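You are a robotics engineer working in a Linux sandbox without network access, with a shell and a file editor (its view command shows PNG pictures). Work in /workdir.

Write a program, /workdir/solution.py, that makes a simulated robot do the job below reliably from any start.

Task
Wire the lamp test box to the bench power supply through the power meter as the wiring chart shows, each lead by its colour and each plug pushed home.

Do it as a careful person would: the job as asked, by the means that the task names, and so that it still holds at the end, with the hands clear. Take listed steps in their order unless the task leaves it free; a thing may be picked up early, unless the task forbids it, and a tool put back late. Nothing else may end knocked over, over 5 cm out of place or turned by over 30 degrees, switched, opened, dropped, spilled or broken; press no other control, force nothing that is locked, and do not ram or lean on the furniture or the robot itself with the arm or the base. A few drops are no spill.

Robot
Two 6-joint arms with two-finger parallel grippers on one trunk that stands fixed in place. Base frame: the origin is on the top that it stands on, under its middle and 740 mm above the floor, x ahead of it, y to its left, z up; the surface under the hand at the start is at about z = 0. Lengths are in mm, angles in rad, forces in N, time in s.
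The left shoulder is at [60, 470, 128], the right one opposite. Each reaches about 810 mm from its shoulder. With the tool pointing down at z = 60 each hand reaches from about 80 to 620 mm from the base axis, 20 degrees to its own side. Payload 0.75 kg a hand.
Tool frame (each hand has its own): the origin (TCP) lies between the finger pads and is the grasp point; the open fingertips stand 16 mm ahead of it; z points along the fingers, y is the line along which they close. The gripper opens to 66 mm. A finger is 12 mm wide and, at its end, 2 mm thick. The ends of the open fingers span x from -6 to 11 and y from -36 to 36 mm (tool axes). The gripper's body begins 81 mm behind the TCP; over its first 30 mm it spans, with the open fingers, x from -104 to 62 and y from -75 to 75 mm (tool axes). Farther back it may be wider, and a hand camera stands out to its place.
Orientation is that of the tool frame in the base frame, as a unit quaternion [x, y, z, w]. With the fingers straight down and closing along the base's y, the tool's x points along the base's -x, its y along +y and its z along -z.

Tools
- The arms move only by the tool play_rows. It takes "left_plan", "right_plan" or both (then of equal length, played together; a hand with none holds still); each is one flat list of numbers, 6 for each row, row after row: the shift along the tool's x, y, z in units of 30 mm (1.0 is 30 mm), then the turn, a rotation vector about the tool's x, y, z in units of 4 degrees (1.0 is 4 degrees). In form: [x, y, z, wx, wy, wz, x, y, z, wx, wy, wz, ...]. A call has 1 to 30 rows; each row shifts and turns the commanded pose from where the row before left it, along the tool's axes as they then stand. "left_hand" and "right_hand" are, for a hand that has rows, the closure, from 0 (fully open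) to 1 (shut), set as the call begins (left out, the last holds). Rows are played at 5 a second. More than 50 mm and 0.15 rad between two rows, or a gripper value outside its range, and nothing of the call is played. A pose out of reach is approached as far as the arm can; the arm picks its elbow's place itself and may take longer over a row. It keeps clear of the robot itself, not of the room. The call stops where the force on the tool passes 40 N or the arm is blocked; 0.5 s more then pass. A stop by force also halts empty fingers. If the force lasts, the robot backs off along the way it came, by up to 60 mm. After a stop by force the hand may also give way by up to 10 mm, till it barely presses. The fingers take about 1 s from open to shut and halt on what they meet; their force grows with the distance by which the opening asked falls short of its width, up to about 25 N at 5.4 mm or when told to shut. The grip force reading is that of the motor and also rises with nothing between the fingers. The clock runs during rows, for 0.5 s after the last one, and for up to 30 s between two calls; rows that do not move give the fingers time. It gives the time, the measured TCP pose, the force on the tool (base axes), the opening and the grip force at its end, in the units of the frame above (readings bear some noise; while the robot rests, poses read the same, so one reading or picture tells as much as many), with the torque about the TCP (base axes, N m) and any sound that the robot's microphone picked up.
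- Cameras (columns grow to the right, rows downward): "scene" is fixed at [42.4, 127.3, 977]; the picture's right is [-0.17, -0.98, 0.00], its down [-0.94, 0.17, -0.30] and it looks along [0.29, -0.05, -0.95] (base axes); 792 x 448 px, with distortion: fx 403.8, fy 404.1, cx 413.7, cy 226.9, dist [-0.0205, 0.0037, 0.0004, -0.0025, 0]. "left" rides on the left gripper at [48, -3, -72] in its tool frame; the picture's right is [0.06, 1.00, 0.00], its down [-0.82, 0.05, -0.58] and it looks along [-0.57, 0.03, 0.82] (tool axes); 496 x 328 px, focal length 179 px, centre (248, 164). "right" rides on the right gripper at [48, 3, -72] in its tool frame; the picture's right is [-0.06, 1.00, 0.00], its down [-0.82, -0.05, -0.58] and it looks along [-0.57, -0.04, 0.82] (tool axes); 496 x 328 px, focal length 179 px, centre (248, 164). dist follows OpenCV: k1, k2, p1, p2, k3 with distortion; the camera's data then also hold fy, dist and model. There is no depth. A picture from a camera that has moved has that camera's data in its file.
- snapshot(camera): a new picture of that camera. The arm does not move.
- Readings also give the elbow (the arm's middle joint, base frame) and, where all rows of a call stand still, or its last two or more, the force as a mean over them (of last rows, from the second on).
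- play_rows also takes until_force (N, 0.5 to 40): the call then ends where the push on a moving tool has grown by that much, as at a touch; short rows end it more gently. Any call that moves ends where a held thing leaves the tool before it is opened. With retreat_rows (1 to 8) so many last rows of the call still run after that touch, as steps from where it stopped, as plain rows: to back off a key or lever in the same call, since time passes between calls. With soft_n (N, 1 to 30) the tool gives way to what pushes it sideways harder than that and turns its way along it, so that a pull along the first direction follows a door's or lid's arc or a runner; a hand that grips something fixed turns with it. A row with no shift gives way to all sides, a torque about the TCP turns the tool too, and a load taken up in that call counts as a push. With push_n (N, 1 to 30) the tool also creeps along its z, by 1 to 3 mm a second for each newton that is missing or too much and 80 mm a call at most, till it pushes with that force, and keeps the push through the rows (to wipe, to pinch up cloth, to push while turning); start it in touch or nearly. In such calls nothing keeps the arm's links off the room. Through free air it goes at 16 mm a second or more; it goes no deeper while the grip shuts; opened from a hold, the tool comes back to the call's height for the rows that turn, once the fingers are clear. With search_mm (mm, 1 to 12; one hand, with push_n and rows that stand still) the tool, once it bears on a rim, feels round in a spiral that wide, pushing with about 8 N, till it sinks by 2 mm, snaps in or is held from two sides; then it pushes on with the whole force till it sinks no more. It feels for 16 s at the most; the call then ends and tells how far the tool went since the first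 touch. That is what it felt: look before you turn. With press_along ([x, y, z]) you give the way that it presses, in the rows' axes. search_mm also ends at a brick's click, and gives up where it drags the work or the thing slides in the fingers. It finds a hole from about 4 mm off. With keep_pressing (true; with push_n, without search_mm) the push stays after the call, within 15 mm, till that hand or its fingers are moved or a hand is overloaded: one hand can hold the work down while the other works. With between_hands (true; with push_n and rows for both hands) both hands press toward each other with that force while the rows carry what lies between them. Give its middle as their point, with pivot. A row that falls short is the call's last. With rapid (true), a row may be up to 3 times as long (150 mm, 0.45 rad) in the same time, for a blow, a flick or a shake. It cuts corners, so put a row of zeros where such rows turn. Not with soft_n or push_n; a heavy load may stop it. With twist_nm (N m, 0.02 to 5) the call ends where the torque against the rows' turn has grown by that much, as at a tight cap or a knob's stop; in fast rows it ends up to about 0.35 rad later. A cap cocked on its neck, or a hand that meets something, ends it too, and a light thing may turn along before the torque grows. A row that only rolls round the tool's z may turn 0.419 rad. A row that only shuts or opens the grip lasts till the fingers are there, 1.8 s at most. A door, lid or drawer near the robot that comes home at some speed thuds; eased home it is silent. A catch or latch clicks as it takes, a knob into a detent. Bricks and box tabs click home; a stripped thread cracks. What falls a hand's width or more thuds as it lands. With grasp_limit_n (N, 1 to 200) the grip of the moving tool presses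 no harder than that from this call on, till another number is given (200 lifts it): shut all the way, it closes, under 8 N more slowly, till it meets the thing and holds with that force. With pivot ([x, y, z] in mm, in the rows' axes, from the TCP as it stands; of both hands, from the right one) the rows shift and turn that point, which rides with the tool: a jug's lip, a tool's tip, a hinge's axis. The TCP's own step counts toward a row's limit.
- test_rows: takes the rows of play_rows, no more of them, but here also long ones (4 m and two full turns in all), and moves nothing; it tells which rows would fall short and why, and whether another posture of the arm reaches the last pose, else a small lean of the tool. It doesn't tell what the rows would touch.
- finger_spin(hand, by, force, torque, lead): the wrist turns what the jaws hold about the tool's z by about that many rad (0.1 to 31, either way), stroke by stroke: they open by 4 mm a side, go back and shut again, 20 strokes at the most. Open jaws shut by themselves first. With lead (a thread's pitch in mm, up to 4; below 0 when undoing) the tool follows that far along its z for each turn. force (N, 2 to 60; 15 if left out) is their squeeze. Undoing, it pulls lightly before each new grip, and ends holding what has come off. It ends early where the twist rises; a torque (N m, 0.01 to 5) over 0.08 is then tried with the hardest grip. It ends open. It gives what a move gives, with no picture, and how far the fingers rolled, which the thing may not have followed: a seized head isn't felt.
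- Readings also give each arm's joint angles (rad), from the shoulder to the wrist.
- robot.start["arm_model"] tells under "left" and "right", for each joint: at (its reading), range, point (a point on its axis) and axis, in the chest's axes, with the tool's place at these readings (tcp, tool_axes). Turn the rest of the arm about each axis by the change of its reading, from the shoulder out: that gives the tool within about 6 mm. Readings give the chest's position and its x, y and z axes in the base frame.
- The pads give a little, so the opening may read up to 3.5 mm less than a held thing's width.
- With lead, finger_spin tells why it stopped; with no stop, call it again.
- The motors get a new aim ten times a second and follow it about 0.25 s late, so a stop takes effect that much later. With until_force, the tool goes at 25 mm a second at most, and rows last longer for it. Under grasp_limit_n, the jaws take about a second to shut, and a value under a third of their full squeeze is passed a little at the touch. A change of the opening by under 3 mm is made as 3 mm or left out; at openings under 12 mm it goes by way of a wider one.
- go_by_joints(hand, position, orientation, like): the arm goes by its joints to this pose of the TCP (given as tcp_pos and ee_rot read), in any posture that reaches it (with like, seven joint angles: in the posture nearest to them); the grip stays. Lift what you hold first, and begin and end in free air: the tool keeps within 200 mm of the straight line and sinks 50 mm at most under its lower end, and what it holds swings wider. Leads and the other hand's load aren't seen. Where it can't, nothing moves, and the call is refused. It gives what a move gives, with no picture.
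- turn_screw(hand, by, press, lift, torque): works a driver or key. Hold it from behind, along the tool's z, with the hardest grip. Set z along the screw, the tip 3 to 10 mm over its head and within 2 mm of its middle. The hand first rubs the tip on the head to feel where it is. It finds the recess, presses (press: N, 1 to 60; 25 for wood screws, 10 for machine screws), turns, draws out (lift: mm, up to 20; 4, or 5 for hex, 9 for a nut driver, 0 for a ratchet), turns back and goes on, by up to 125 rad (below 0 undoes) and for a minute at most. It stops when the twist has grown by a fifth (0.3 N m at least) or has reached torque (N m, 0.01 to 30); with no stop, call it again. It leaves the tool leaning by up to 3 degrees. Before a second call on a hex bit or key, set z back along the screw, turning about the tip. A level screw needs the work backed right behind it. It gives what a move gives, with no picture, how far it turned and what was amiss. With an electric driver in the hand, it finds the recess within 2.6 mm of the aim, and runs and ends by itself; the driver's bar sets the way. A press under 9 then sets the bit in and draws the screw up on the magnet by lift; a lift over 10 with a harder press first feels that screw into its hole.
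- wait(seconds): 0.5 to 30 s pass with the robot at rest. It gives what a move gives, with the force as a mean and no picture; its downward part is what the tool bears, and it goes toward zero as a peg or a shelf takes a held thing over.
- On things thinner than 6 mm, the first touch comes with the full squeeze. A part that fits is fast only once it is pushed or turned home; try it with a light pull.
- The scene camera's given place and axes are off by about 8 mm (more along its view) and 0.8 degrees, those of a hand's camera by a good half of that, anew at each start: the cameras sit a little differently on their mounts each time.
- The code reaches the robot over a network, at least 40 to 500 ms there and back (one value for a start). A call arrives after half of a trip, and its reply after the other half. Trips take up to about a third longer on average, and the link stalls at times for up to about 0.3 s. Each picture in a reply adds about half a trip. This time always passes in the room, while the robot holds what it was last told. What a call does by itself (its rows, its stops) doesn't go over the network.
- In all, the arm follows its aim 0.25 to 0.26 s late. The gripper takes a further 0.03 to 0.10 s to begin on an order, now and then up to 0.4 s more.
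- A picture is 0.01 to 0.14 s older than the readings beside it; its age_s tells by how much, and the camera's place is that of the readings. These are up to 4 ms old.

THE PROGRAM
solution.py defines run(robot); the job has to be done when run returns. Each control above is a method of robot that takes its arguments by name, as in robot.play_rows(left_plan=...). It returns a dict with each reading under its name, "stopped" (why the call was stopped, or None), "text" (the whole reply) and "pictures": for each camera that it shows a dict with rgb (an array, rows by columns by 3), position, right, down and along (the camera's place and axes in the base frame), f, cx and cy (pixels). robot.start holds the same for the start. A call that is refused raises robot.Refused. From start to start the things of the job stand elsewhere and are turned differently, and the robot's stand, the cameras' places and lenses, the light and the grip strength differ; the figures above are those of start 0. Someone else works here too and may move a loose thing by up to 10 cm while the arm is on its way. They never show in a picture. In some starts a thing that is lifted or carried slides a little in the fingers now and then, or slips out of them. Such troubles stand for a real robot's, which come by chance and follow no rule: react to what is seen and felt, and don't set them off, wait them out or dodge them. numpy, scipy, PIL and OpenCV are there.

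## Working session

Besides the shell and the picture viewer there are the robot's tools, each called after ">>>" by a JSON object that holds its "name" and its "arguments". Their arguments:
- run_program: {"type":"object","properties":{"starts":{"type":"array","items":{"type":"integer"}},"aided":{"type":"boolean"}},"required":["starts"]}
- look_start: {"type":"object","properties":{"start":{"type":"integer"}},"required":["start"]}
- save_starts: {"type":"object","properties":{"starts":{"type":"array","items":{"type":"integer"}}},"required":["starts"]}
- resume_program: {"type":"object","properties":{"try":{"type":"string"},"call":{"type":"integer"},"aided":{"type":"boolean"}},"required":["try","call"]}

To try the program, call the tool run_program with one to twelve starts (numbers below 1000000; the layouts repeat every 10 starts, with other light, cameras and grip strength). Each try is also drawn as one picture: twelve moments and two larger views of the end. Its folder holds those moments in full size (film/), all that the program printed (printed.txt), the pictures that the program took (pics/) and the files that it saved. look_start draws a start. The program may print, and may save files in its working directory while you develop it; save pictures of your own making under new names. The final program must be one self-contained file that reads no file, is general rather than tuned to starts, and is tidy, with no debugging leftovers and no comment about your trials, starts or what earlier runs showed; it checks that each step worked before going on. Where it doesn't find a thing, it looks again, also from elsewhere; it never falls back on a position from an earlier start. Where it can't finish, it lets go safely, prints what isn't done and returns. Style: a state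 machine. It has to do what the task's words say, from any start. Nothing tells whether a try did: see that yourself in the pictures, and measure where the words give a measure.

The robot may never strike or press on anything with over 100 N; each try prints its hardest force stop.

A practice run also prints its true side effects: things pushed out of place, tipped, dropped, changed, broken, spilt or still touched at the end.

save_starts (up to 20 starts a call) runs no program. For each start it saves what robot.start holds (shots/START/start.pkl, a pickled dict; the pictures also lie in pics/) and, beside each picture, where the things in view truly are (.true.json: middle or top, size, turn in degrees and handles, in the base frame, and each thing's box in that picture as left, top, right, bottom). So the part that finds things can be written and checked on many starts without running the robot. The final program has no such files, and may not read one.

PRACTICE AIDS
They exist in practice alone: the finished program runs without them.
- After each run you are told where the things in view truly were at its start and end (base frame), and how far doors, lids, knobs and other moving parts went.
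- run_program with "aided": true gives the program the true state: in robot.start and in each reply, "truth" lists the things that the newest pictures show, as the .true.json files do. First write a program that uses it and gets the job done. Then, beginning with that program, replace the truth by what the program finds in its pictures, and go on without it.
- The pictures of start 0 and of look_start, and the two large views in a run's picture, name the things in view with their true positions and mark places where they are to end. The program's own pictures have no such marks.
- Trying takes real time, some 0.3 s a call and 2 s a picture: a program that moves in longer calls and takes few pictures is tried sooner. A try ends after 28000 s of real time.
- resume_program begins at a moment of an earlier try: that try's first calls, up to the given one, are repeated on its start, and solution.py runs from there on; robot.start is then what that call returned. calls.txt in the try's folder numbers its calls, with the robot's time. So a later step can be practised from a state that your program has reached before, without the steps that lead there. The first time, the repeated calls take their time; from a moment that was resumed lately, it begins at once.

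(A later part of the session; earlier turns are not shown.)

>>> {"name": "run_program", "arguments": {"starts": [70,71,82,73,74,75,76,77,78,79], "aided": false}}

```text
start 70: the program ran to its end; ended at 647 s after 434 calls; force stops 0; side effects: none; picture: runs/040_start70/film.png
truly, at the start (base frame, mm): red test lead middle [312.0, 253.0, 3.0]; red banana plug middle [315.0, 150.0, 6.0], turned 12.0 degrees; red banana plug middle [354.0, 159.0, 6.0], turned -165.0 degrees; black test lead middle [213.0, 285.0, 3.0]; black banana plug middle [201.0, 183.0, 6.0], turned -9.0 degrees; black banana plug middle [240.0, 186.0, 6.0], turned 2.0 degrees; yellow test lead middle [326.0, -42.0, 3.0]; yellow banana plug middle [297.0, 57.0, 6.0], turned 2.0 degrees; yellow banana plug middle [337.0, 60.0, 6.0], turned 4.0 degrees; blue test lead middle [194.0, -83.0, 3.0]; blue banana plug middle [189.0, 20.0, 6.0], turned 177.0 degrees; blue banana plug middle [229.0, 14.0, 6.0], turned 179.0 degrees; blue workshop t-shirt middle [328.0, -493.0, 44.0], its own corners (two of the hem, then the upper outer ends) [[422.0, -484.0, 4.0], [318.0, -512.0, 2.0], [409.0, -364.0, 12.0], [397.0, -552.0, 1.0]], the middle of its top edge [218.0, -460.0, 4.0], 12% lying open; bench power supply middle [479.0, 270.0, 66.0], turned -90.0 degrees; power meter middle [485.0, 100.0, 51.0], turned -90.0 degrees
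truly, at the end (base frame, mm): red test lead middle [305.0, 226.0, 19.0]; red banana plug middle [401.0, 164.0, 36.0], turned 88.0 degrees; red banana plug middle [400.0, 289.0, 36.0], turned -89.0 degrees; black test lead middle [305.0, 187.0, 21.0]; black banana plug middle [401.0, 126.0, 36.0], turned 88.0 degrees; black banana plug middle [401.0, 249.0, 36.0], turned -88.0 degrees; yellow test lead middle [288.0, 30.0, 21.0]; yellow banana plug middle [401.0, 74.0, 36.0], turned -93.0 degrees; yellow banana plug middle [362.0, -46.0, 36.0], turned -93.0 degrees; blue test lead middle [287.0, -11.0, 20.0]; blue banana plug middle [401.0, 36.0, 36.0], turned 95.0 degrees; blue banana plug middle [360.0, -85.0, 36.0], turned -95.0 degrees; blue workshop t-shirt middle [328.0, -493.0, 44.0], its own corners (two of the hem, then the upper outer ends) [[422.0, -484.0, 4.0], [318.0, -512.0, 2.0], [409.0, -364.0, 12.0], [397.0, -552.0, 1.0]], the middle of its top edge [218.0, -460.0, 4.0], 12% lying open; bench power supply middle [480.0, 269.0, 66.0], turned -89.0 degrees; power meter middle [486.0, 100.0, 51.0], turned -90.0 degrees; lamp test box middle [446.0, -70.0, 48.0], turned -93.0 degrees
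all eight plugs are home

start 71: the program ran to its end; ended at 689 s after 430 calls; force stops 0; side effects: none; picture: runs/040_start71/film.png
truly, at the start (base frame, mm): red test lead middle [323.0, 354.0, 3.0]; red banana plug middle [310.0, 251.0, 6.0], turned 3.0 degrees; red banana plug middle [350.0, 254.0, 6.0], turned -175.0 degrees; black test lead middle [244.0, 319.0, 3.0]; black banana plug middle [228.0, 217.0, 6.0], turned -10.0 degrees; black banana plug middle [268.0, 218.0, 6.0], turned 0.0 degrees; yellow test lead middle [334.0, -58.0, 3.0]; yellow banana plug middle [322.0, 44.0, 6.0], turned -8.0 degrees; yellow banana plug middle [362.0, 41.0, 6.0], turned -6.0 degrees; blue test lead middle [289.0, 62.0, 3.0]; blue banana plug middle [308.0, 163.0, 6.0], turned 165.0 degrees; blue banana plug middle [345.0, 149.0, 6.0], turned -84.0 degrees; blue workshop t-shirt middle [328.0, -443.0, 44.0], its own corners (two of the hem, then the upper outer ends) [[422.0, -434.0, 4.0], [318.0, -462.0, 2.0], [409.0, -314.0, 12.0], [397.0, -502.0, 1.0]], the middle of its top edge [218.0, -410.0, 4.0], 12% lying open; bench power supply middle [479.0, 320.0, 66.0], turned -90.0 degrees; power meter middle [485.0, 150.0, 51.0], turned -90.0 degrees
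truly, at the end (base frame, mm): red test lead middle [305.0, 276.0, 19.0]; red banana plug middle [401.0, 214.0, 36.0], turned 86.0 degrees; red banana plug middle [400.0, 339.0, 36.0], turned -89.0 degrees; black test lead middle [305.0, 238.0, 20.0]; black banana plug middle [401.0, 176.0, 36.0], turned 87.0 degrees; black banana plug middle [401.0, 299.0, 36.0], turned 90.0 degrees; yellow test lead middle [300.0, 70.0, 21.0]; yellow banana plug middle [401.0, 124.0, 36.0], turned -91.0 degrees; yellow banana plug middle [390.0, 4.0, 36.0], turned -91.0 degrees; blue test lead middle [299.0, 28.0, 21.0]; blue banana plug middle [401.0, 86.0, 36.0], turned 91.0 degrees; blue banana plug middle [389.0, -36.0, 36.0], turned -95.0 degrees; blue workshop t-shirt middle [328.0, -443.0, 44.0], its own corners (two of the hem, then the upper outer ends) [[422.0, -434.0, 4.0], [318.0, -462.0, 2.0], [409.0, -314.0, 12.0], [397.0, -502.0, 1.0]], the middle of its top edge [218.0, -410.0, 4.0], 12% lying open; bench power supply middle [480.0, 319.0, 66.0], turned -90.0 degrees; power meter middle [486.0, 150.0, 51.0], turned -90.0 degrees
all eight plugs are home

start 82: the program ran to its end; ended at 623 s after 394 calls; force stops 0; side effects: none; picture: runs/040_start82/film.png
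truly, at the start (base frame, mm): red test lead middle [387.0, 300.0, 3.0]; red banana plug middle [320.0, 221.0, 6.0], turned -30.0 degrees; red banana plug middle [355.0, 202.0, 6.0], turned 152.0 degrees; black test lead middle [235.0, 168.0, 3.0]; black banana plug middle [204.0, 70.0, 6.0], turned -19.0 degrees; black banana plug middle [244.0, 66.0, 6.0], turned -9.0 degrees; yellow test lead middle [344.0, -111.0, 3.0]; yellow banana plug middle [319.0, -10.0, 6.0], turned -1.0 degrees; yellow banana plug middle [359.0, -8.0, 6.0], turned 2.0 degrees; blue test lead middle [244.0, -212.0, 3.0]; blue banana plug middle [223.0, -111.0, 6.0], turned -174.0 degrees; blue banana plug middle [263.0, -111.0, 6.0], turned -172.0 degrees; lamp test box middle [476.0, -125.0, 48.0], turned -93.0 degrees; bench power supply middle [479.0, 220.0, 66.0], turned -90.0 degrees; power meter middle [485.0, 50.0, 51.0], turned -90.0 degrees
truly, at the end (base frame, mm): red test lead middle [305.0, 176.0, 19.0]; red banana plug middle [401.0, 114.0, 36.0], turned 89.0 degrees; red banana plug middle [401.0, 240.0, 36.0], turned -88.0 degrees; black test lead middle [305.0, 138.0, 20.0]; black banana plug middle [401.0, 76.0, 36.0], turned 91.0 degrees; black banana plug middle [401.0, 200.0, 36.0], turned 88.0 degrees; yellow test lead middle [301.0, -34.0, 21.0]; yellow banana plug middle [401.0, 24.0, 36.0], turned -91.0 degrees; yellow banana plug middle [392.0, -101.0, 36.0], turned -93.0 degrees; blue test lead middle [300.0, -73.0, 20.0]; blue banana plug middle [401.0, -14.0, 36.0], turned 93.0 degrees; blue banana plug middle [390.0, -141.0, 36.0], turned -95.0 degrees; blue workshop t-shirt middle [328.0, -543.0, 44.0], its own corners (two of the hem, then the upper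 outer ends) [[422.0, -534.0, 4.0], [318.0, -562.0, 2.0], [409.0, -414.0, 12.0], [397.0, -602.0, 1.0]], the middle of its top edge [218.0, -510.0, 4.0], 12% lying open; bench power supply middle [480.0, 220.0, 66.0], turned -90.0 degrees; lamp test box middle [476.0, -125.0, 48.0], turned -93.0 degrees; power meter middle [486.0, 50.0, 51.0], turned -90.0 degrees
all eight plugs are home

start 73: the program ran to its end; ended at 858 s after 478 calls; force stops 0; side effects: none; picture: runs/040_start73/film.png
truly, at the start (base frame, mm): red test lead middle [332.0, 402.0, 3.0]; red banana plug middle [299.0, 304.0, 6.0], turned -8.0 degrees; red banana plug middle [339.0, 299.0, 6.0], turned 174.0 degrees; black test lead middle [263.0, 289.0, 3.0]; black banana plug middle [235.0, 189.0, 6.0], turned -14.0 degrees; black banana plug middle [275.0, 186.0, 6.0], turned -7.0 degrees; yellow test lead middle [278.0, -22.0, 3.0]; yellow banana plug middle [299.0, 79.0, 6.0], turned -24.0 degrees; yellow banana plug middle [336.0, 63.0, 6.0], turned -24.0 degrees; blue test lead middle [334.0, 104.0, 7.0]; blue banana plug middle [310.0, 204.0, 6.0], turned -1.0 degrees; blue banana plug middle [350.0, 204.0, 6.0], turned 0.0 degrees; blue workshop t-shirt middle [328.0, -443.0, 44.0], its own corners (two of the hem, then the upper outer ends) [[422.0, -434.0, 4.0], [318.0, -462.0, 2.0], [409.0, -314.0, 12.0], [397.0, -502.0, 1.0]], the middle of its top edge [218.0, -410.0, 4.0], 12% lying open; bench power supply middle [479.0, 320.0, 66.0], turned -90.0 degrees; power meter middle [485.0, 150.0, 51.0], turned -90.0 degrees
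truly, at the end (base frame, mm): red test lead middle [305.0, 276.0, 19.0]; red banana plug middle [401.0, 214.0, 36.0], turned 88.0 degrees; red banana plug middle [401.0, 339.0, 36.0], turned -89.0 degrees; black test lead middle [305.0, 238.0, 20.0]; black banana plug middle [401.0, 176.0, 36.0], turned 91.0 degrees; black banana plug middle [401.0, 299.0, 36.0], turned 91.0 degrees; yellow test lead middle [304.0, 65.0, 20.0]; yellow banana plug middle [401.0, 124.0, 36.0], turned 92.0 degrees; yellow banana plug middle [400.0, 5.0, 36.0], turned -91.0 degrees; blue test lead middle [304.0, 23.0, 21.0]; blue banana plug middle [401.0, 86.0, 36.0], turned 90.0 degrees; blue banana plug middle [400.0, -35.0, 36.0], turned -94.0 degrees; blue workshop t-shirt middle [328.0, -443.0, 44.0], its own corners (two of the hem, then the upper outer ends) [[422.0, -434.0, 4.0], [318.0, -462.0, 2.0], [409.0, -314.0, 12.0], [397.0, -502.0, 1.0]], the middle of its top edge [218.0, -410.0, 4.0], 12% lying open; bench power supply middle [480.0, 320.0, 66.0], turned -90.0 degrees; power meter middle [486.0, 150.0, 51.0], turned -90.0 degrees
all eight plugs are home

start 74: the program ran to its end; ended at 610 s after 349 calls; force stops 0; side effects: none; picture: runs/040_start74/film.png
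truly, at the start (base frame, mm): red test lead middle [248.0, 286.0, 3.0]; red banana plug middle [279.0, 188.0, 6.0], turned 28.0 degrees; red banana plug middle [314.0, 207.0, 6.0], turned -150.0 degrees; black test lead middle [202.0, 178.0, 3.0]; black banana plug middle [228.0, 78.0, 6.0], turned 13.0 degrees; black banana plug middle [264.0, 96.0, 6.0], turned 23.0 degrees; yellow test lead middle [370.0, -118.0, 3.0]; yellow banana plug middle [302.0, -40.0, 6.0], turned 29.0 degrees; yellow banana plug middle [336.0, -20.0, 6.0], turned 30.0 degrees; blue test lead middle [247.0, -149.0, 3.0]; blue banana plug middle [226.0, -48.0, 6.0], turned -149.0 degrees; lamp test box middle [485.0, -115.0, 48.0], turned -90.0 degrees; bench power supply middle [468.0, 227.0, 66.0], turned -91.0 degrees; power meter middle [485.0, 50.0, 51.0], turned -90.0 degrees
truly, at the end (base frame, mm): red test lead middle [306.0, 185.0, 20.0]; red banana plug middle [401.0, 114.0, 36.0], turned 90.0 degrees; red banana plug middle [399.0, 253.0, 36.0], turned 88.0 degrees; black test lead middle [305.0, 146.0, 20.0]; black banana plug middle [401.0, 76.0, 36.0], turned 88.0 degrees; black banana plug middle [398.0, 214.0, 36.0], turned 89.0 degrees; yellow test lead middle [305.0, -39.0, 19.0]; yellow banana plug middle [401.0, 24.0, 36.0], turned 100.0 degrees; yellow banana plug middle [400.0, -94.0, 36.0], turned -90.0 degrees; blue test lead middle [304.0, -74.0, 21.0]; blue banana plug middle [401.0, -14.0, 36.0], turned 110.0 degrees; blue banana plug middle [400.0, -134.0, 36.0], turned -92.0 degrees; blue workshop t-shirt middle [328.0, -542.0, 44.0], its own corners (two of the hem, then the upper outer ends) [[422.0, -534.0, 4.0], [318.0, -562.0, 2.0], [409.0,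 -414.0, 12.0], [397.0, -602.0, 1.0]], the middle of its top edge [218.0, -510.0, 4.0], 12% lying open; bench power supply middle [478.0, 231.0, 66.0], turned -92.0 degrees; lamp test box middle [485.0, -114.0, 48.0], turned -90.0 degrees; power meter middle [486.0, 50.0, 51.0], turned -90.0 degrees
all eight plugs are home

start 75: the program ran to its end; ended at 892 s after 480 calls; force stops 0; side effects: none; picture: runs/040_start75/film.png
truly, at the start (base frame, mm): red test lead middle [345.0, 239.0, 3.0]; red banana plug middle [331.0, 137.0, 6.0], turned 2.0 degrees; red banana plug middle [371.0, 139.0, 6.0], turned -175.0 degrees; black test lead middle [293.0, 313.0, 3.0]; black banana plug middle [220.0, 240.0, 6.0], turned -47.0 degrees; black banana plug middle [253.0, 218.0, 6.0], turned -37.0 degrees; yellow test lead middle [317.0, -95.0, 3.0]; yellow banana plug middle [323.0, 8.0, 6.0], turned -18.0 degrees; yellow banana plug middle [362.0, -2.0, 6.0], turned -16.0 degrees; blue test lead middle [178.0, -20.0, 3.0]; blue banana plug middle [158.0, 81.0, 6.0], turned -175.0 degrees; blue banana plug middle [198.0, 81.0, 6.0], turned -172.0 degrees; lamp test box middle [485.0, -65.0, 48.0], turned -90.0 degrees; power meter middle [485.0, 100.0, 51.0], turned -90.0 degrees; bench power supply middle [442.0, 273.0, 66.0], turned -90.0 degrees
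truly, at the end (base frame, mm): red test lead middle [305.0, 232.0, 19.0]; red banana plug middle [401.0, 164.0, 36.0], turned 88.0 degrees; red banana plug middle [399.0, 299.0, 36.0], turned -91.0 degrees; black test lead middle [305.0, 193.0, 20.0]; black banana plug middle [401.0, 126.0, 36.0], turned 88.0 degrees; black banana plug middle [398.0, 259.0, 36.0], turned -98.0 degrees; yellow test lead middle [304.0, 16.0, 20.0]; yellow banana plug middle [401.0, 74.0, 36.0], turned 92.0 degrees; yellow banana plug middle [400.0, -45.0, 36.0], turned -90.0 degrees; blue test lead middle [324.0, -14.0, 22.0]; blue banana plug middle [401.0, 36.0, 36.0], turned -94.0 degrees; blue banana plug middle [400.0, -85.0, 36.0], turned -94.0 degrees; blue workshop t-shirt middle [328.0, -492.0, 44.0], its own corners (two of the hem, then the upper outer ends) [[422.0, -484.0, 4.0], [318.0, -512.0, 2.0], [409.0, -364.0, 12.0], [397.0, -552.0, 1.0]], the middle of its top edge [218.0, -460.0, 4.0], 12% lying open; bench power supply middle [478.0, 276.0, 66.0], turned -92.0 degrees; power meter middle [486.0, 100.0, 51.0], turned -90.0 degrees; lamp test box middle [485.0, -65.0, 48.0], turned -90.0 degrees
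all eight plugs are home

start 76: the program ran to its end; ended at 804 s after 445 calls; force stops 0; side effects: none; picture: runs/040_start76/film.png
truly, at the start (base frame, mm): red test lead middle [267.0, 379.0, 3.0]; red banana plug middle [309.0, 285.0, 6.0], turned 35.0 degrees; red banana plug middle [342.0, 309.0, 6.0], turned -143.0 degrees; black test lead middle [215.0, 301.0, 3.0]; black banana plug middle [182.0, 203.0, 6.0], turned -21.0 degrees; black banana plug middle [221.0, 198.0, 6.0], turned -10.0 degrees; yellow test lead middle [320.0, 85.0, 3.0]; yellow banana plug middle [316.0, 188.0, 6.0], turned -20.0 degrees; yellow banana plug middle [355.0, 182.0, 6.0], turned -10.0 degrees; blue test lead middle [288.0, -3.0, 4.0]; blue banana plug middle [273.0, 101.0, 6.0], turned 178.0 degrees; blue banana plug middle [315.0, 94.0, 6.0], turned 167.0 degrees; bench power supply middle [479.0, 320.0, 66.0], turned -90.0 degrees; blue workshop t-shirt middle [328.0, -443.0, 44.0], its own corners (two of the hem, then the upper outer ends) [[422.0, -434.0, 4.0], [318.0, -462.0, 2.0], [409.0, -314.0, 12.0], [397.0, -502.0, 1.0]], the middle of its top edge [218.0, -410.0, 4.0], 12% lying open; power meter middle [485.0, 150.0, 51.0], turned -90.0 degrees
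truly, at the end (base frame, mm): red test lead middle [305.0, 277.0, 19.0]; red banana plug middle [401.0, 214.0, 36.0], turned 89.0 degrees; red banana plug middle [401.0, 339.0, 36.0], turned -84.0 degrees; black test lead middle [305.0, 238.0, 20.0]; black banana plug middle [401.0, 176.0, 36.0], turned 87.0 degrees; black banana plug middle [401.0, 299.0, 36.0], turned 90.0 degrees; yellow test lead middle [304.0, 66.0, 20.0]; yellow banana plug middle [401.0, 124.0, 36.0], turned 92.0 degrees; yellow banana plug middle [400.0, 5.0, 36.0], turned -91.0 degrees; blue test lead middle [324.0, 36.0, 22.0]; blue banana plug middle [401.0, 86.0, 36.0], turned -95.0 degrees; blue banana plug middle [400.0, -35.0, 36.0], turned -91.0 degrees; blue workshop t-shirt middle [328.0, -443.0, 44.0], its own corners (two of the hem, then the upper outer ends) [[422.0, -434.0, 4.0], [318.0, -462.0, 2.0], [409.0, -314.0, 12.0], [397.0, -502.0, 1.0]], the middle of its top edge [218.0, -410.0, 4.0], 12% lying open; bench power supply middle [480.0, 320.0, 66.0], turned -90.0 degrees; power meter middle [486.0, 150.0, 51.0], turned -90.0 degrees
all eight plugs are home

start 77: the program ran to its end; ended at 518 s after 338 calls; force stops 0; side effects: none; picture: runs/040_start77/film.png
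truly, at the start (base frame, mm): red test lead middle [347.0, 377.0, 3.0]; red banana plug middle [312.0, 280.0, 6.0], turned -9.0 degrees; red banana plug middle [352.0, 274.0, 6.0], turned 173.0 degrees; black test lead middle [261.0, 243.0, 3.0]; black banana plug middle [194.0, 165.0, 6.0], turned -39.0 degrees; black banana plug middle [228.0, 145.0, 6.0], turned -32.0 degrees; yellow test lead middle [319.0, 26.0, 3.0]; yellow banana plug middle [331.0, 129.0, 6.0], turned -21.0 degrees; yellow banana plug middle [369.0, 116.0, 6.0], turned -19.0 degrees; blue test lead middle [205.0, -100.0, 3.0]; blue banana plug middle [195.0, 3.0, 6.0], turned 179.0 degrees; blue banana plug middle [235.0, -1.0, 6.0], turned -178.0 degrees; bench power supply middle [479.0, 270.0, 66.0], turned -90.0 degrees; blue workshop t-shirt middle [328.0, -493.0, 44.0], its own corners (two of the hem, then the upper outer ends) [[422.0, -484.0, 4.0], [318.0, -512.0, 2.0], [409.0, -364.0, 12.0], [397.0, -552.0, 1.0]], the middle of its top edge [218.0, -460.0, 4.0], 12% lying open; power meter middle [485.0, 100.0, 51.0], turned -90.0 degrees
truly, at the end (base frame, mm): red test lead middle [305.0, 226.0, 20.0]; red banana plug middle [401.0, 164.0, 36.0], turned -88.0 degrees; red banana plug middle [401.0, 290.0, 36.0], turned -89.0 degrees; black test lead middle [305.0, 189.0, 22.0]; black banana plug middle [401.0, 126.0, 36.0], turned 88.0 degrees; black banana plug middle [401.0, 250.0, 36.0], turned 89.0 degrees; yellow test lead middle [304.0, 15.0, 20.0]; yellow banana plug middle [401.0, 74.0, 36.0], turned 93.0 degrees; yellow banana plug middle [400.0, -45.0, 36.0], turned -91.0 degrees; blue test lead middle [305.0, -24.0, 20.0]; blue banana plug middle [401.0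, 36.0, 36.0], turned 93.0 degrees; blue banana plug middle [400.0, -85.0, 36.0], turned -91.0 degrees; blue workshop t-shirt middle [328.0, -493.0, 44.0], its own corners (two of the hem, then the upper outer ends) [[422.0, -484.0, 4.0], [318.0, -512.0, 2.0], [409.0, -364.0, 12.0], [397.0, -552.0, 1.0]], the middle of its top edge [218.0, -460.0, 4.0], 12% lying open; bench power supply middle [480.0, 270.0, 66.0], turned -90.0 degrees; power meter middle [486.0, 100.0, 51.0], turned -90.0 degrees; lamp test box middle [485.0, -65.0, 48.0], turned -90.0 degrees
all eight plugs are home

start 78: the program ran to its end; ended at 570 s after 355 calls; force stops 0; side effects: none; picture: runs/040_start78/film.png
truly, at the start (base frame, mm): red test lead middle [283.0, 332.0, 3.0]; red banana plug middle [290.0, 227.0, 6.0], turned 20.0 degrees; red banana plug middle [328.0, 242.0, 6.0], turned -158.0 degrees; black test lead middle [237.0, 429.0, 3.0]; black banana plug middle [210.0, 330.0, 6.0], turned -17.0 degrees; black banana plug middle [250.0, 327.0, 6.0], turned -5.0 degrees; yellow test lead middle [269.0, -81.0, 3.0]; yellow banana plug middle [306.0, 15.0, 6.0], turned -36.0 degrees; yellow banana plug middle [340.0, -6.0, 6.0], turned -33.0 degrees; blue test lead middle [168.0, -48.0, 3.0]; blue banana plug middle [175.0, 55.0, 6.0], turned 171.0 degrees; blue banana plug middle [214.0, 45.0, 6.0], turned 173.0 degrees; blue workshop t-shirt middle [328.0, -443.0, 44.0], its own corners (two of the hem, then the upper outer ends) [[422.0, -434.0, 4.0], [318.0, -462.0, 2.0], [409.0, -314.0, 12.0], [397.0, -502.0, 1.0]], the middle of its top edge [218.0, -410.0, 4.0], 12% lying open; bench power supply middle [479.0, 320.0, 66.0], turned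 -90.0 degrees; power meter middle [485.0, 150.0, 51.0], turned -90.0 degrees
truly, at the end (base frame, mm): red test lead middle [305.0, 281.0, 20.0]; red banana plug middle [401.0, 214.0, 36.0], turned 89.0 degrees; red banana plug middle [400.0, 338.0, 36.0], turned -88.0 degrees; black test lead middle [305.0, 238.0, 21.0]; black banana plug middle [401.0, 176.0, 36.0], turned 90.0 degrees; black banana plug middle [400.0, 298.0, 36.0], turned 91.0 degrees; yellow test lead middle [305.0, 63.0, 20.0]; yellow banana plug middle [401.0, 124.0, 36.0], turned 91.0 degrees; yellow banana plug middle [400.0, -1.0, 36.0], turned -92.0 degrees; blue test lead middle [324.0, 34.0, 23.0]; blue banana plug middle [401.0, 86.0, 36.0], turned -92.0 degrees; blue banana plug middle [399.0, -41.0, 36.0], turned -93.0 degrees; blue workshop t-shirt middle [328.0, -443.0, 44.0], its own corners (two of the hem, then the upper outer ends) [[422.0, -434.0, 4.0], [318.0, -462.0, 2.0], [409.0, -314.0, 12.0], [397.0, -502.0, 1.0]], the middle of its top edge [218.0, -410.0, 4.0], 12% lying open; bench power supply middle [480.0, 319.0, 66.0], turned -89.0 degrees; power meter middle [486.0, 150.0, 51.0], turned -90.0 degrees
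all eight plugs are home

start 79: the program ran to its end; ended at 946 s after 615 calls; force stops 1, the hardest at 40 N; side effects: none; picture: runs/040_start79/film.png
truly, at the start (base frame, mm): red test lead middle [351.0, 172.0, 3.0]; red banana plug middle [302.0, 81.0, 6.0], turned -18.0 degrees; red banana plug middle [341.0, 70.0, 6.0], turned 165.0 degrees; black test lead middle [328.0, 293.0, 3.0]; black banana plug middle [306.0, 192.0, 6.0], turned -11.0 degrees; black banana plug middle [346.0, 192.0, 6.0], turned -4.0 degrees; yellow test lead middle [337.0, -115.0, 3.0]; yellow banana plug middle [315.0, -14.0, 6.0], turned 0.0 degrees; yellow banana plug middle [355.0, -14.0, 6.0], turned 0.0 degrees; blue test lead middle [245.0, -97.0, 3.0]; blue banana plug middle [196.0, -6.0, 6.0], turned -157.0 degrees; blue banana plug middle [234.0, 6.0, 6.0], turned -155.0 degrees; bench power supply middle [466.0, 232.0, 66.0], turned -84.0 degrees; power meter middle [485.0, 50.0, 51.0], turned -90.0 degrees; lamp test box middle [443.0, -154.0, 48.0], turned -117.0 degrees
truly, at the end (base frame, mm): red test lead middle [366.0, 210.0, 23.0]; red banana plug middle [401.0, 114.0, 36.0], turned -90.0 degrees; red banana plug middle [396.0, 252.0, 36.0], turned -86.0 degrees; black test lead middle [305.0, 143.0, 20.0]; black banana plug middle [401.0, 76.0, 36.0], turned 90.0 degrees; black banana plug middle [399.0, 212.0, 36.0], turned 93.0 degrees; yellow test lead middle [300.0, -39.0, 20.0]; yellow banana plug middle [401.0, 24.0, 36.0], turned 91.0 degrees; yellow banana plug middle [381.0, -85.0, 36.0], turned -122.0 degrees; blue test lead middle [289.0, -37.0, 20.0]; blue banana plug middle [401.0, -14.0, 36.0], turned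 92.0 degrees; blue banana plug middle [359.0, -119.0, 36.0], turned -122.0 degrees; blue workshop t-shirt middle [328.0, -542.0, 44.0], its own corners (two of the hem, then the upper outer ends) [[422.0, -534.0, 4.0], [318.0, -562.0, 2.0], [409.0, -414.0, 12.0], [397.0, -602.0, 1.0]], the middle of its top edge [218.0, -510.0, 4.0], 12% lying open; bench power supply middle [477.0, 237.0, 66.0], turned -87.0 degrees; lamp test box middle [442.0, -147.0, 48.0], turned -122.0 degrees; power meter middle [486.0, 50.0, 51.0], turned -90.0 degrees
carry: the right hand was stopped on its way: stopped in row 23 (right hand): the force on the tool passed its limit at 40 N (the readings are from after the stop); the commanded pose is now the measured one
all eight plugs are home
```

View /workdir/runs/040_start79/film.png

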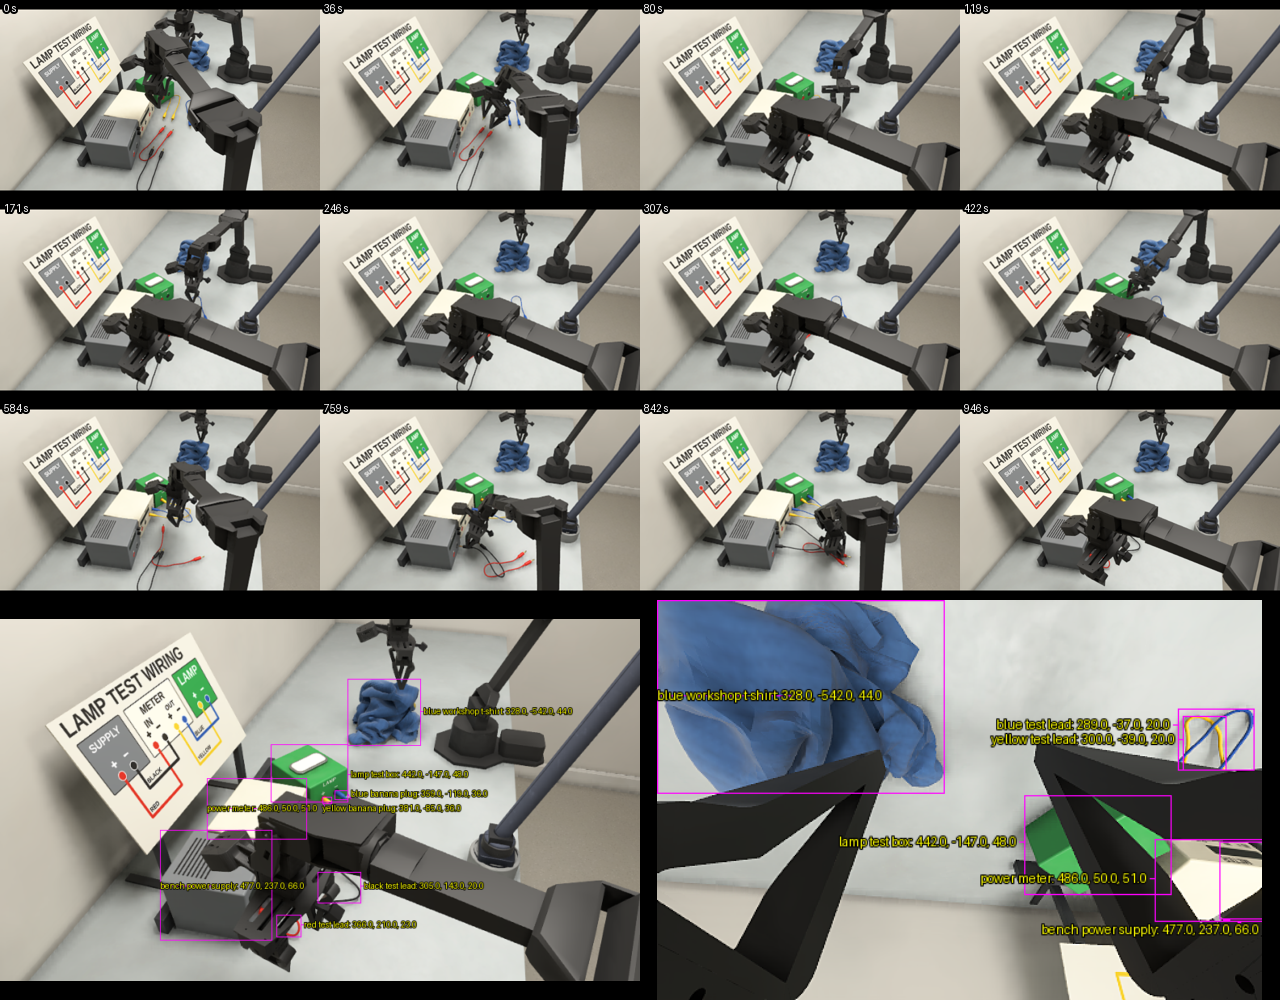

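```bash
cd /workdir; ls runs/040_start79 runs/040_start79/film | head -40; ls runs/040_start79/pics | wc -l; grep -n -i "stop" runs/040_start79/calls.txt | head; head -5 runs/040_start79/calls.txt | cut -c1-200
```

```text
runs/040_start79:
calls.txt
film
film.png
pics
printed.txt
solution.py

runs/040_start79/film:
00_0s.png
01_36s.png
02_80s.png
03_119s.png
04_171s.png
05_246s.png
06_307s.png
07_422s.png
08_584s.png
09_759s.png
10_842s.png
11_946s.png
338
1 2.4 s play_rows
2 4.1 s play_rows
3 4.2 s snapshot
4 6.4 s play_rows
5 6.4 s snapshot
```

```bash
cd /workdir && ls runs/040_start79/pics | grep png | tr '\n' ' ' | sed 's/.png//g' | cut -c1-2500; echo; grep -v "play_rows$\|snapshot$" runs/040_start79/calls.txt | head -20; grep -h "TROUBLE\|force on the tool" runs/03[0-9]*/log.txt | cut -c1-220 | head -40
```

```text
000_left 000_right 000_scene 003_right 006_right 008_right 011_right 013_right 016_right 018_right 022_left 024_left 027_left 029_left 031_left 034_left 036_left 038_left 041_left 044_left 046_left 050_right 052_right 055_right 057_right 067_right 076_right 078_right 081_right 090_right 099_right 101_right 104_right 106_right 115_right 121_right 123_right 126_right 129_left 133_right 136_left 140_right 143_left 147_right 150_left 154_right 156_right 159_left 163_right 166_left 168_left 172_right 175_left 177_left 179_left 181_left 184_left 186_left 188_left 190_left 199_left 202_left 204_left 206_left 208_left 211_left 221_right 223_right 225_right 227_right 260_left 263_right 265_right 267_right 277_right 280_right 289_right 292_right 294_right 296_right 309_right 311_right 313_right 315_right 324_right 327_right 336_right 338_right 341_right 343_right 357_right 359_right 361_right 363_right 371_right 375_right 377_right 379_right 381_right 383_right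 392_left 395_left 397_left 399_left 407_left 415_left 417_left 419_left 421_left 424_right 427_left 429_left 432_left 434_left 442_left 475_left 477_left 479_left 481_left 490_left 497_left 499_left 501_left 509_left 517_left 519_left 521_left 523_left 530_left 533_left 535_left 537_left 540_left 542_left 550_left 552_left 554_left 556_left 558_left 560_left 568_left 572_left 574_left 576_left 578_left 580_left 588_left 590_left 593_left 595_left 604_left 608_left 610_left 612_left 614_left 616_left 624_left 626_left 630_left 632_left 640_left 644_left 646_left 648_left 650_left 652_left 661_right 665_left 667_left 

251 397.2 s test_rows
260 402.9 s test_rows
295 466.1 s test_rows
304 471.8 s test_rows
      . 477 l [515.7  -5.9 105.9] lead [ 50  73  74 -20  16 -12] F [11.65 -3.17 36.94] w 0.0 stopped in row 8 (left hand): the force on the tool passed its limit at 40 N (the readings are from after the stop); the comman
TROUBLE choose_shift no red plug can be reached
TROUBLE choose_shift no red plug can be reached
TROUBLE choose_shift no red plug can be reached
TROUBLE choose_shift no red plug can be reached
TROUBLE choose_shift no red plug can be reached
TROUBLE choose_shift no red plug can be reached
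TROUBLE choose_shift no red plug can be reached
TROUBLE choose_shift no red plug can be reached
TROUBLE lay_down there is no place to lay the plug down
TROUBLE choose_shift no red plug can be reached
TROUBLE choose_shift no red plug can be reached
TROUBLE choose_shift no red plug can be reached
TROUBLE choose_shift no red plug can be reached
TROUBLE choose_shift no red plug can be reached
TROUBLE choose_shift no red plug can be reached
TROUBLE choose_shift no red plug can be reached
TROUBLE push_home the yellow plug does not go home
TROUBLE take_hold the fingers did not close on the black plug alone
TROUBLE choose_shift no black plug can be reached
TROUBLE choose_shift no black plug can be reached
TROUBLE choose_shift no black plug can be reached
TROUBLE choose_shift no black plug can be reached
TROUBLE choose_shift no black plug can be reached
TROUBLE choose_shift no black plug can be reached
TROUBLE choose_shift no black plug can be reached
TROUBLE push_home the blue plug does not go home
      . 321 r [ 384.3 -135.4   43.9] lead [-90   1  -9 -73 -48  95] F [ 0.6  1.8 -0.4] w 10.6 stopped in row 8 (right hand): the force on the tool passed its limit at 40 N (the readings are from after the stop) (hand on 
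TROUBLE check_work the lamp was not found
TROUBLE check_work the lamp was not found
TROUBLE survey the right hand finds no clear way
TROUBLE survey the right hand finds no clear way
      . 309 l [386.1 310.6  62.4] lead [-29  17 -26 -28 -66  28] F [-2.5  0.7  4.5] w 10.5 stopped in row 7 (left hand): the force on the tool passed its limit at 41 N (the readings are from after the stop); the commande
TROUBLE push_home the black plug does not go home
TROUBLE push_home the black plug does not go home
TROUBLE push_home the black plug does not go home
TROUBLE back_off the socket of the lamp is not where it was seen
TROUBLE lift the black plug lies badly in the fingers
```

```bash
cd /workdir && python - <<'E'
import cv2,numpy as np
names='263 265 267 277 280 289 292 294 296 309 311 313'.split()
ims=[]
for n in names:
    im=cv2.imread(f'runs/040_start79/pics/{n}_right.png'); im=cv2.resize(im,None,fx=.8,fy=.8,interpolation=cv2.INTER_AREA); cv2.putText(im,n,(5,20),0,.7,(255,0,255),2); ims.append(im)
cv2.imwrite('tmp/a.png',np.vstack([np.hstack(ims[i:i+4]) for i in range(0,12,4)]))
E
sed -n 196,260p runs/040_start79/calls.txt | tr '\n' ';' | sed 's/play_rows/p/g;s/snapshot/SNAP/g'
```

```text
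196 323.6 s p;197 327.2 s p;198 329.7 s p;199 330.7 s p;200 331.9 s p;201 332.7 s p;202 333.9 s p;203 335.1 s p;204 336.4 s p;205 337.4 s p;206 338.4 s p;207 339.3 s p;208 340.3 s p;209 341.2 s p;210 342.3 s p;211 343.2 s p;212 344.2 s p;213 345.2 s p;214 346.1 s p;215 347.1 s p;216 348.1 s p;217 349.0 s p;218 350.0 s p;219 350.9 s p;220 352.9 s p;221 353.7 s p;222 355.2 s p;223 357.0 s p;224 359.4 s p;225 359.4 s SNAP;226 363.2 s p;227 366.2 s p;228 366.2 s SNAP;229 368.4 s p;230 368.5 s SNAP;231 370.6 s p;232 370.6 s SNAP;233 372.2 s p;234 373.2 s p;235 374.3 s p;236 375.7 s p;237 376.4 s p;238 377.6 s p;239 379.0 s p;240 381.1 s p;241 381.2 s SNAP;242 384.0 s p;243 386.0 s p;244 386.1 s SNAP;245 390.7 s p;246 391.7 s p;247 392.6 s p;248 393.8 s p;249 395.0 s p;250 397.1 s p;251 397.2 s test_rows;252 398.6 s p;253 398.6 s SNAP;254 400.1 s p;255 400.2 s SNAP;256 401.4 s p;257 401.5 s SNAP;258 402.7 s p;259 402.7 s SNAP;260 402.9 s test_rows;
```

View /workdir/tmp/a.png

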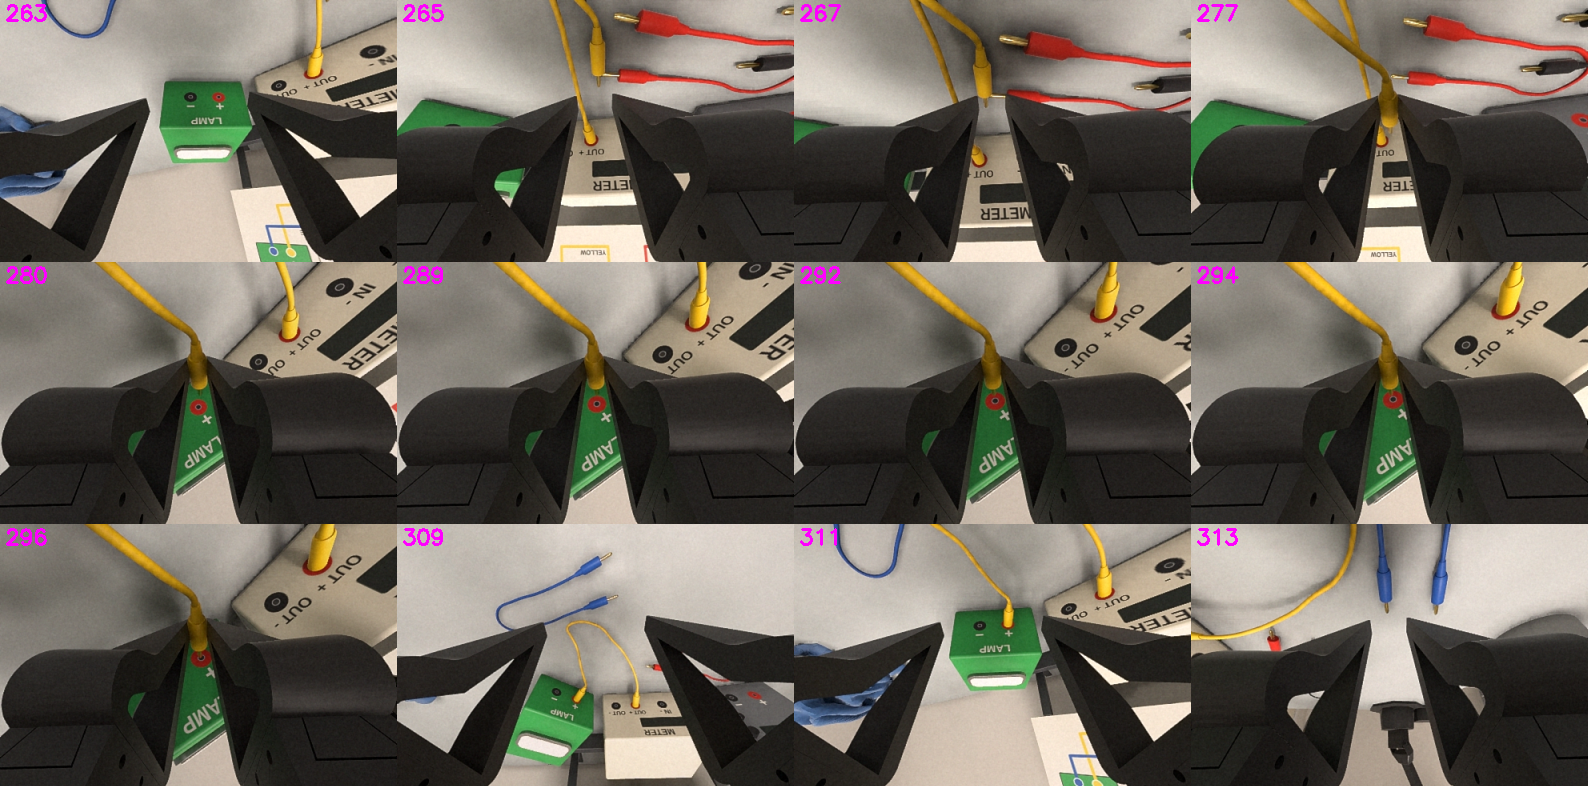

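```bash
cd /workdir && python - <<'E'
import cv2,numpy as np,glob
names='199 211 221 223 225 227 260 263'.split()
ims=[]
for n in names:
    im=cv2.imread(glob.glob(f'runs/040_start79/pics/{n}_*.png')[0]); im=cv2.resize(im,None,fx=.8,fy=.8,interpolation=cv2.INTER_AREA); cv2.putText(im,n,(5,20),0,.7,(255,0,255),2); ims.append(im)
cv2.imwrite('tmp/a.png',np.vstack([np.hstack(ims[i:i+4]) for i in range(0,8,4)]))
E
sed -n 160,196p runs/040_start79/calls.txt | tr '\n' ';' | sed 's/play_rows/p/g;s/snapshot/SNAP/g'; cat runs/040_start79/pics/227_right.json; cat runs/040_start79/pics/225_right.json
```

```text
160 270.6 s p;161 270.7 s SNAP;162 272.4 s p;163 273.4 s p;164 274.8 s p;165 275.5 s p;166 276.7 s p;167 278.1 s p;168 280.2 s p;169 280.3 s SNAP;170 283.3 s p;171 285.3 s p;172 285.3 s SNAP;173 286.9 s p;174 286.9 s SNAP;175 288.5 s p;176 288.5 s SNAP;177 289.8 s p;178 289.8 s SNAP;179 290.8 s p;180 290.9 s SNAP;181 292.3 s p;182 294.2 s p;183 298.8 s p;184 300.2 s p;185 301.6 s p;186 303.3 s p;187 306.7 s p;188 309.5 s p;189 309.5 s SNAP;190 311.5 s p;191 311.6 s SNAP;192 313.8 s p;193 313.9 s SNAP;194 318.1 s p;195 318.2 s SNAP;196 323.6 s p;{"position": [185.5, -12.4, 221.1], "right": [0.0662, 0.9978, -0.0098], "down": [0.7954, -0.0468, 0.6042], "along": [0.6024, -0.0479, -0.7967], "f": 179.3, "cx": 248.0, "cy": 164.0, "age_s": 0.024}{"position": [296.3, -132.5, 221.6], "right": [0.0717, 0.9974, -0.0114], "down": [0.8016, -0.0508, 0.5958], "along": [0.5936, -0.0518, -0.8031], "f": 179.3, "cx": 248.0, "cy": 164.0, "age_s": 0.033}
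```

View /workdir/tmp/a.png

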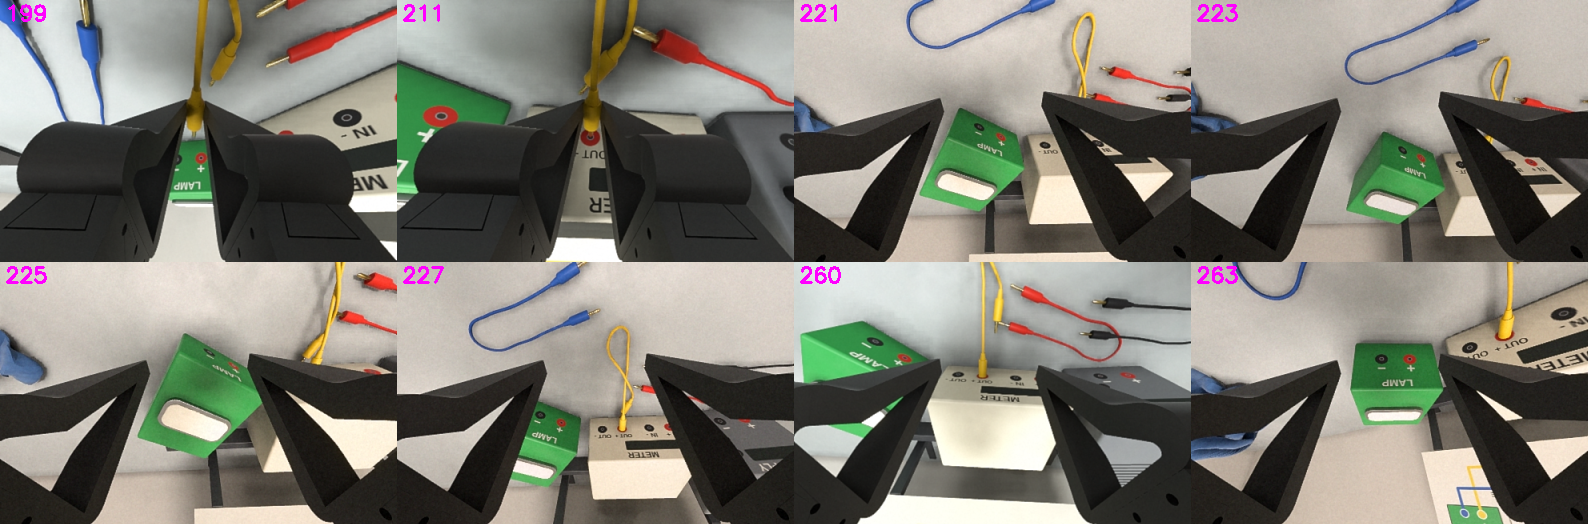

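```bash
cd /workdir && python - <<'E'
import cv2,numpy as np,glob
names='099 101 104 106 115 121 123 126'.split()
ims=[]
for n in names:
    im=cv2.imread(glob.glob(f'runs/040_start79/pics/{n}_*.png')[0]); im=cv2.resize(im,None,fx=.8,fy=.8,interpolation=cv2.INTER_AREA); cv2.putText(im,n,(5,20),0,.7,(255,0,255),2); ims.append(im)
cv2.imwrite('tmp/a.png',np.vstack([np.hstack(ims[i:i+4]) for i in range(0,8,4)]))
E
sed -n 88,122p runs/040_start79/calls.txt | tr '\n' ';' | sed 's/play_rows/p/g;s/snapshot/SNAP/g'; for n in 106 115 121; do cat runs/040_start79/pics/${n}_right.json; echo; done
```

```text
88 146.9 s p;89 148.0 s p;90 148.8 s p;91 150.0 s p;92 151.1 s p;93 152.5 s p;94 154.7 s p;95 154.7 s SNAP;96 160.0 s p;97 161.3 s p;98 162.9 s p;99 165.1 s p;100 165.1 s SNAP;101 167.4 s p;102 167.5 s SNAP;103 170.5 s p;104 170.6 s SNAP;105 174.9 s p;106 177.6 s p;107 177.7 s SNAP;108 181.7 s p;109 184.2 s p;110 184.3 s SNAP;111 188.2 s p;112 191.0 s p;113 191.0 s SNAP;114 194.3 s p;115 196.9 s p;116 197.0 s SNAP;117 200.2 s p;118 202.4 s p;119 202.5 s SNAP;120 207.9 s p;121 209.9 s p;122 209.9 s SNAP;{"position": [330.0, -89.0, 87.9], "right": [-0.9433, 0.0396, -0.3297], "down": [-0.2643, 0.5118, 0.8175], "along": [0.2011, 0.8582, -0.4723], "f": 179.3, "cx": 248.0, "cy": 164.0, "age_s": 0.046}
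{"position": [332.3, -94.5, 107.4], "right": [-0.9446, 0.0321, -0.3268], "down": [-0.261, 0.5303, 0.8066], "along": [0.1992, 0.8471, -0.4926], "f": 179.3, "cx": 248.0, "cy": 164.0, "age_s": 0.054}
{"position": [267.9, -9.2, 219.2], "right": [0.0767, 0.997, -0.0085], "down": [0.7946, -0.056, 0.6045], "along": [0.6022, -0.0531, -0.7966], "f": 179.3, "cx": 248.0, "cy": 164.0, "age_s": 0.052}
```

View /workdir/tmp/a.png

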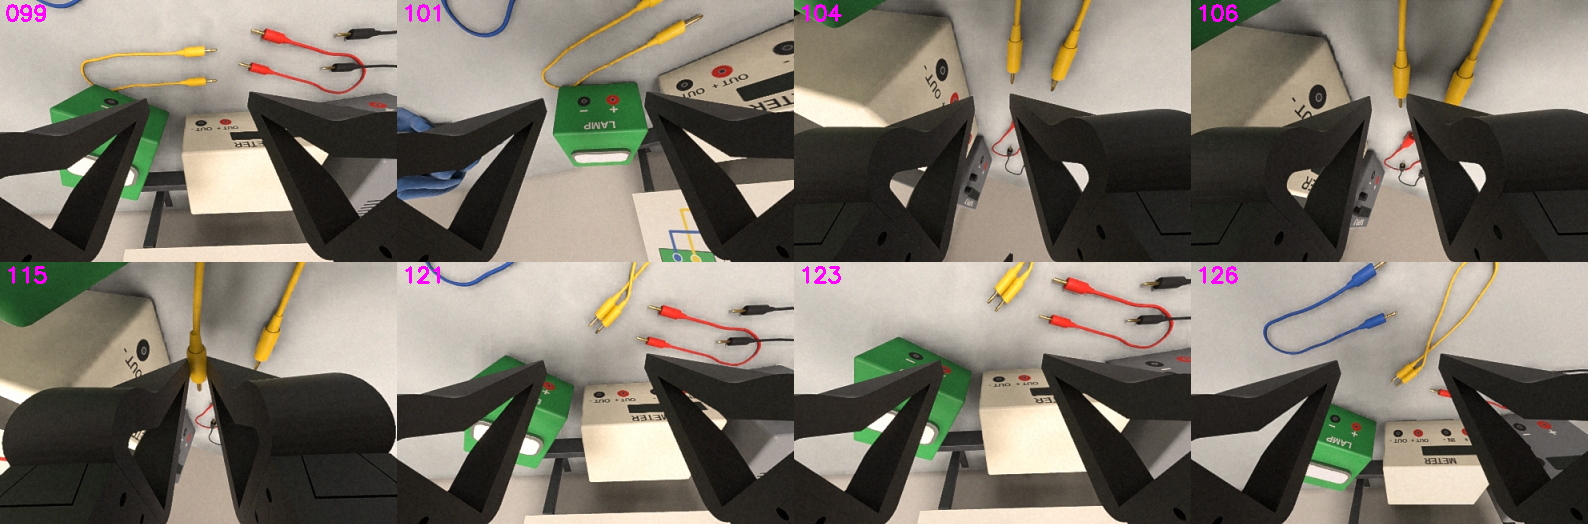

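```bash
cd /workdir && grep -h "force on the tool" runs/03[0-9]*/log.txt | cut -c60-420; cat > solution.py <<'E'
def run(robot):
    s = robot.start
    print({k: s[k] for k in s if k.startswith('right') or k in ('stopped', 't')})
    robot.snapshot(camera='right'); robot.snapshot(camera='scene')
E
```

```text
 -12] F [11.65 -3.17 36.94] w 0.0 stopped in row 8 (left hand): the force on the tool passed its limit at 40 N (the readings are from after the stop); the commanded pose is now the measured one
-48  95] F [ 0.6  1.8 -0.4] w 10.6 stopped in row 8 (right hand): the force on the tool passed its limit at 40 N (the readings are from after the stop) (hand on the other arm); the commanded pose is now the measured one
  28] F [-2.5  0.7  4.5] w 10.5 stopped in row 7 (left hand): the force on the tool passed its limit at 41 N (the readings are from after the stop); the commanded pose is now the measured one
```

>>> {"name": "resume_program", "arguments": {"try": "040_start79", "call": 96}}

```text
start 79: the program ran to its end; ended at 160 s after 2 calls; force stops 1, the hardest at 40 N; side effects: none; picture: runs/041_start79/film.png
truly, at the start (base frame, mm): red test lead middle [351.0, 172.0, 3.0]; red banana plug middle [302.0, 81.0, 6.0], turned -18.0 degrees; red banana plug middle [341.0, 70.0, 6.0], turned 165.0 degrees; black test lead middle [328.0, 293.0, 3.0]; black banana plug middle [306.0, 192.0, 6.0], turned -11.0 degrees; black banana plug middle [346.0, 192.0, 6.0], turned -4.0 degrees; yellow test lead middle [337.0, -115.0, 3.0]; yellow banana plug middle [315.0, -14.0, 6.0], turned 0.0 degrees; yellow banana plug middle [355.0, -14.0, 6.0], turned 0.0 degrees; blue test lead middle [245.0, -97.0, 3.0]; blue banana plug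 middle [196.0, -6.0, 6.0], turned -157.0 degrees; blue banana plug middle [234.0, 6.0, 6.0], turned -155.0 degrees; bench power supply middle [466.0, 232.0, 66.0], turned -84.0 degrees; power meter middle [485.0, 50.0, 51.0], turned -90.0 degrees; lamp test box middle [443.0, -154.0, 48.0], turned -117.0 degrees
truly, at the end (base frame, mm): red test lead middle [351.0, 172.0, 3.0]; red banana plug middle [302.0, 81.0, 6.0], turned -18.0 degrees; red banana plug middle [341.0, 70.0, 6.0], turned 165.0 degrees; black test lead middle [328.0, 293.0, 3.0]; black banana plug middle [306.0, 192.0, 6.0], turned -11.0 degrees; black banana plug middle [346.0, 192.0, 6.0], turned -4.0 degrees; yellow test lead middle [222.0, 56.0, 4.0]; yellow banana plug middle [297.0, -4.0, 6.0], turned 41.0 degrees; yellow banana plug middle [306.0, 5.0, 7.0], turned -130.0 degrees; blue test lead middle [227.0, -137.0, 3.0]; blue banana plug middle [172.0, -45.0, 6.0], turned -155.0 degrees; blue banana plug middle [220.0, -37.0, 6.0], turned 17.0 degrees; lamp test box middle [442.0, -147.0, 48.0], turned -122.0 degrees; power meter middle [485.0, 50.0, 51.0], turned -90.0 degrees; bench power supply middle [466.0, 232.0, 66.0], turned -84.0 degrees
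{'stopped': 'stopped in row 23 (right hand): the force on the tool passed its limit at 40 N (the readings are from after the stop); the commanded pose is now the measured one', 't': 160.0, 'right_tcp_pos': [323.5, -62.0, 97.8], 'right_ee_rot': [0.196, 0.939, 0.168, 0.227], 'right_force': [-2.4, -6.3, 1.0], 'right_moment': [0.06, -0.03, -0.04], 'right_width': 0.0, 'right_gripper_force': 22.1, 'right_joint angles': [1.143, 0.251, 0.0, 1.798, -0.564, 0.721, 1.911], 'right_elbow': [115.1, -350.1, 403.8], "right joints allow a turn about the tool's z of": [1.047, -4.887]}
```

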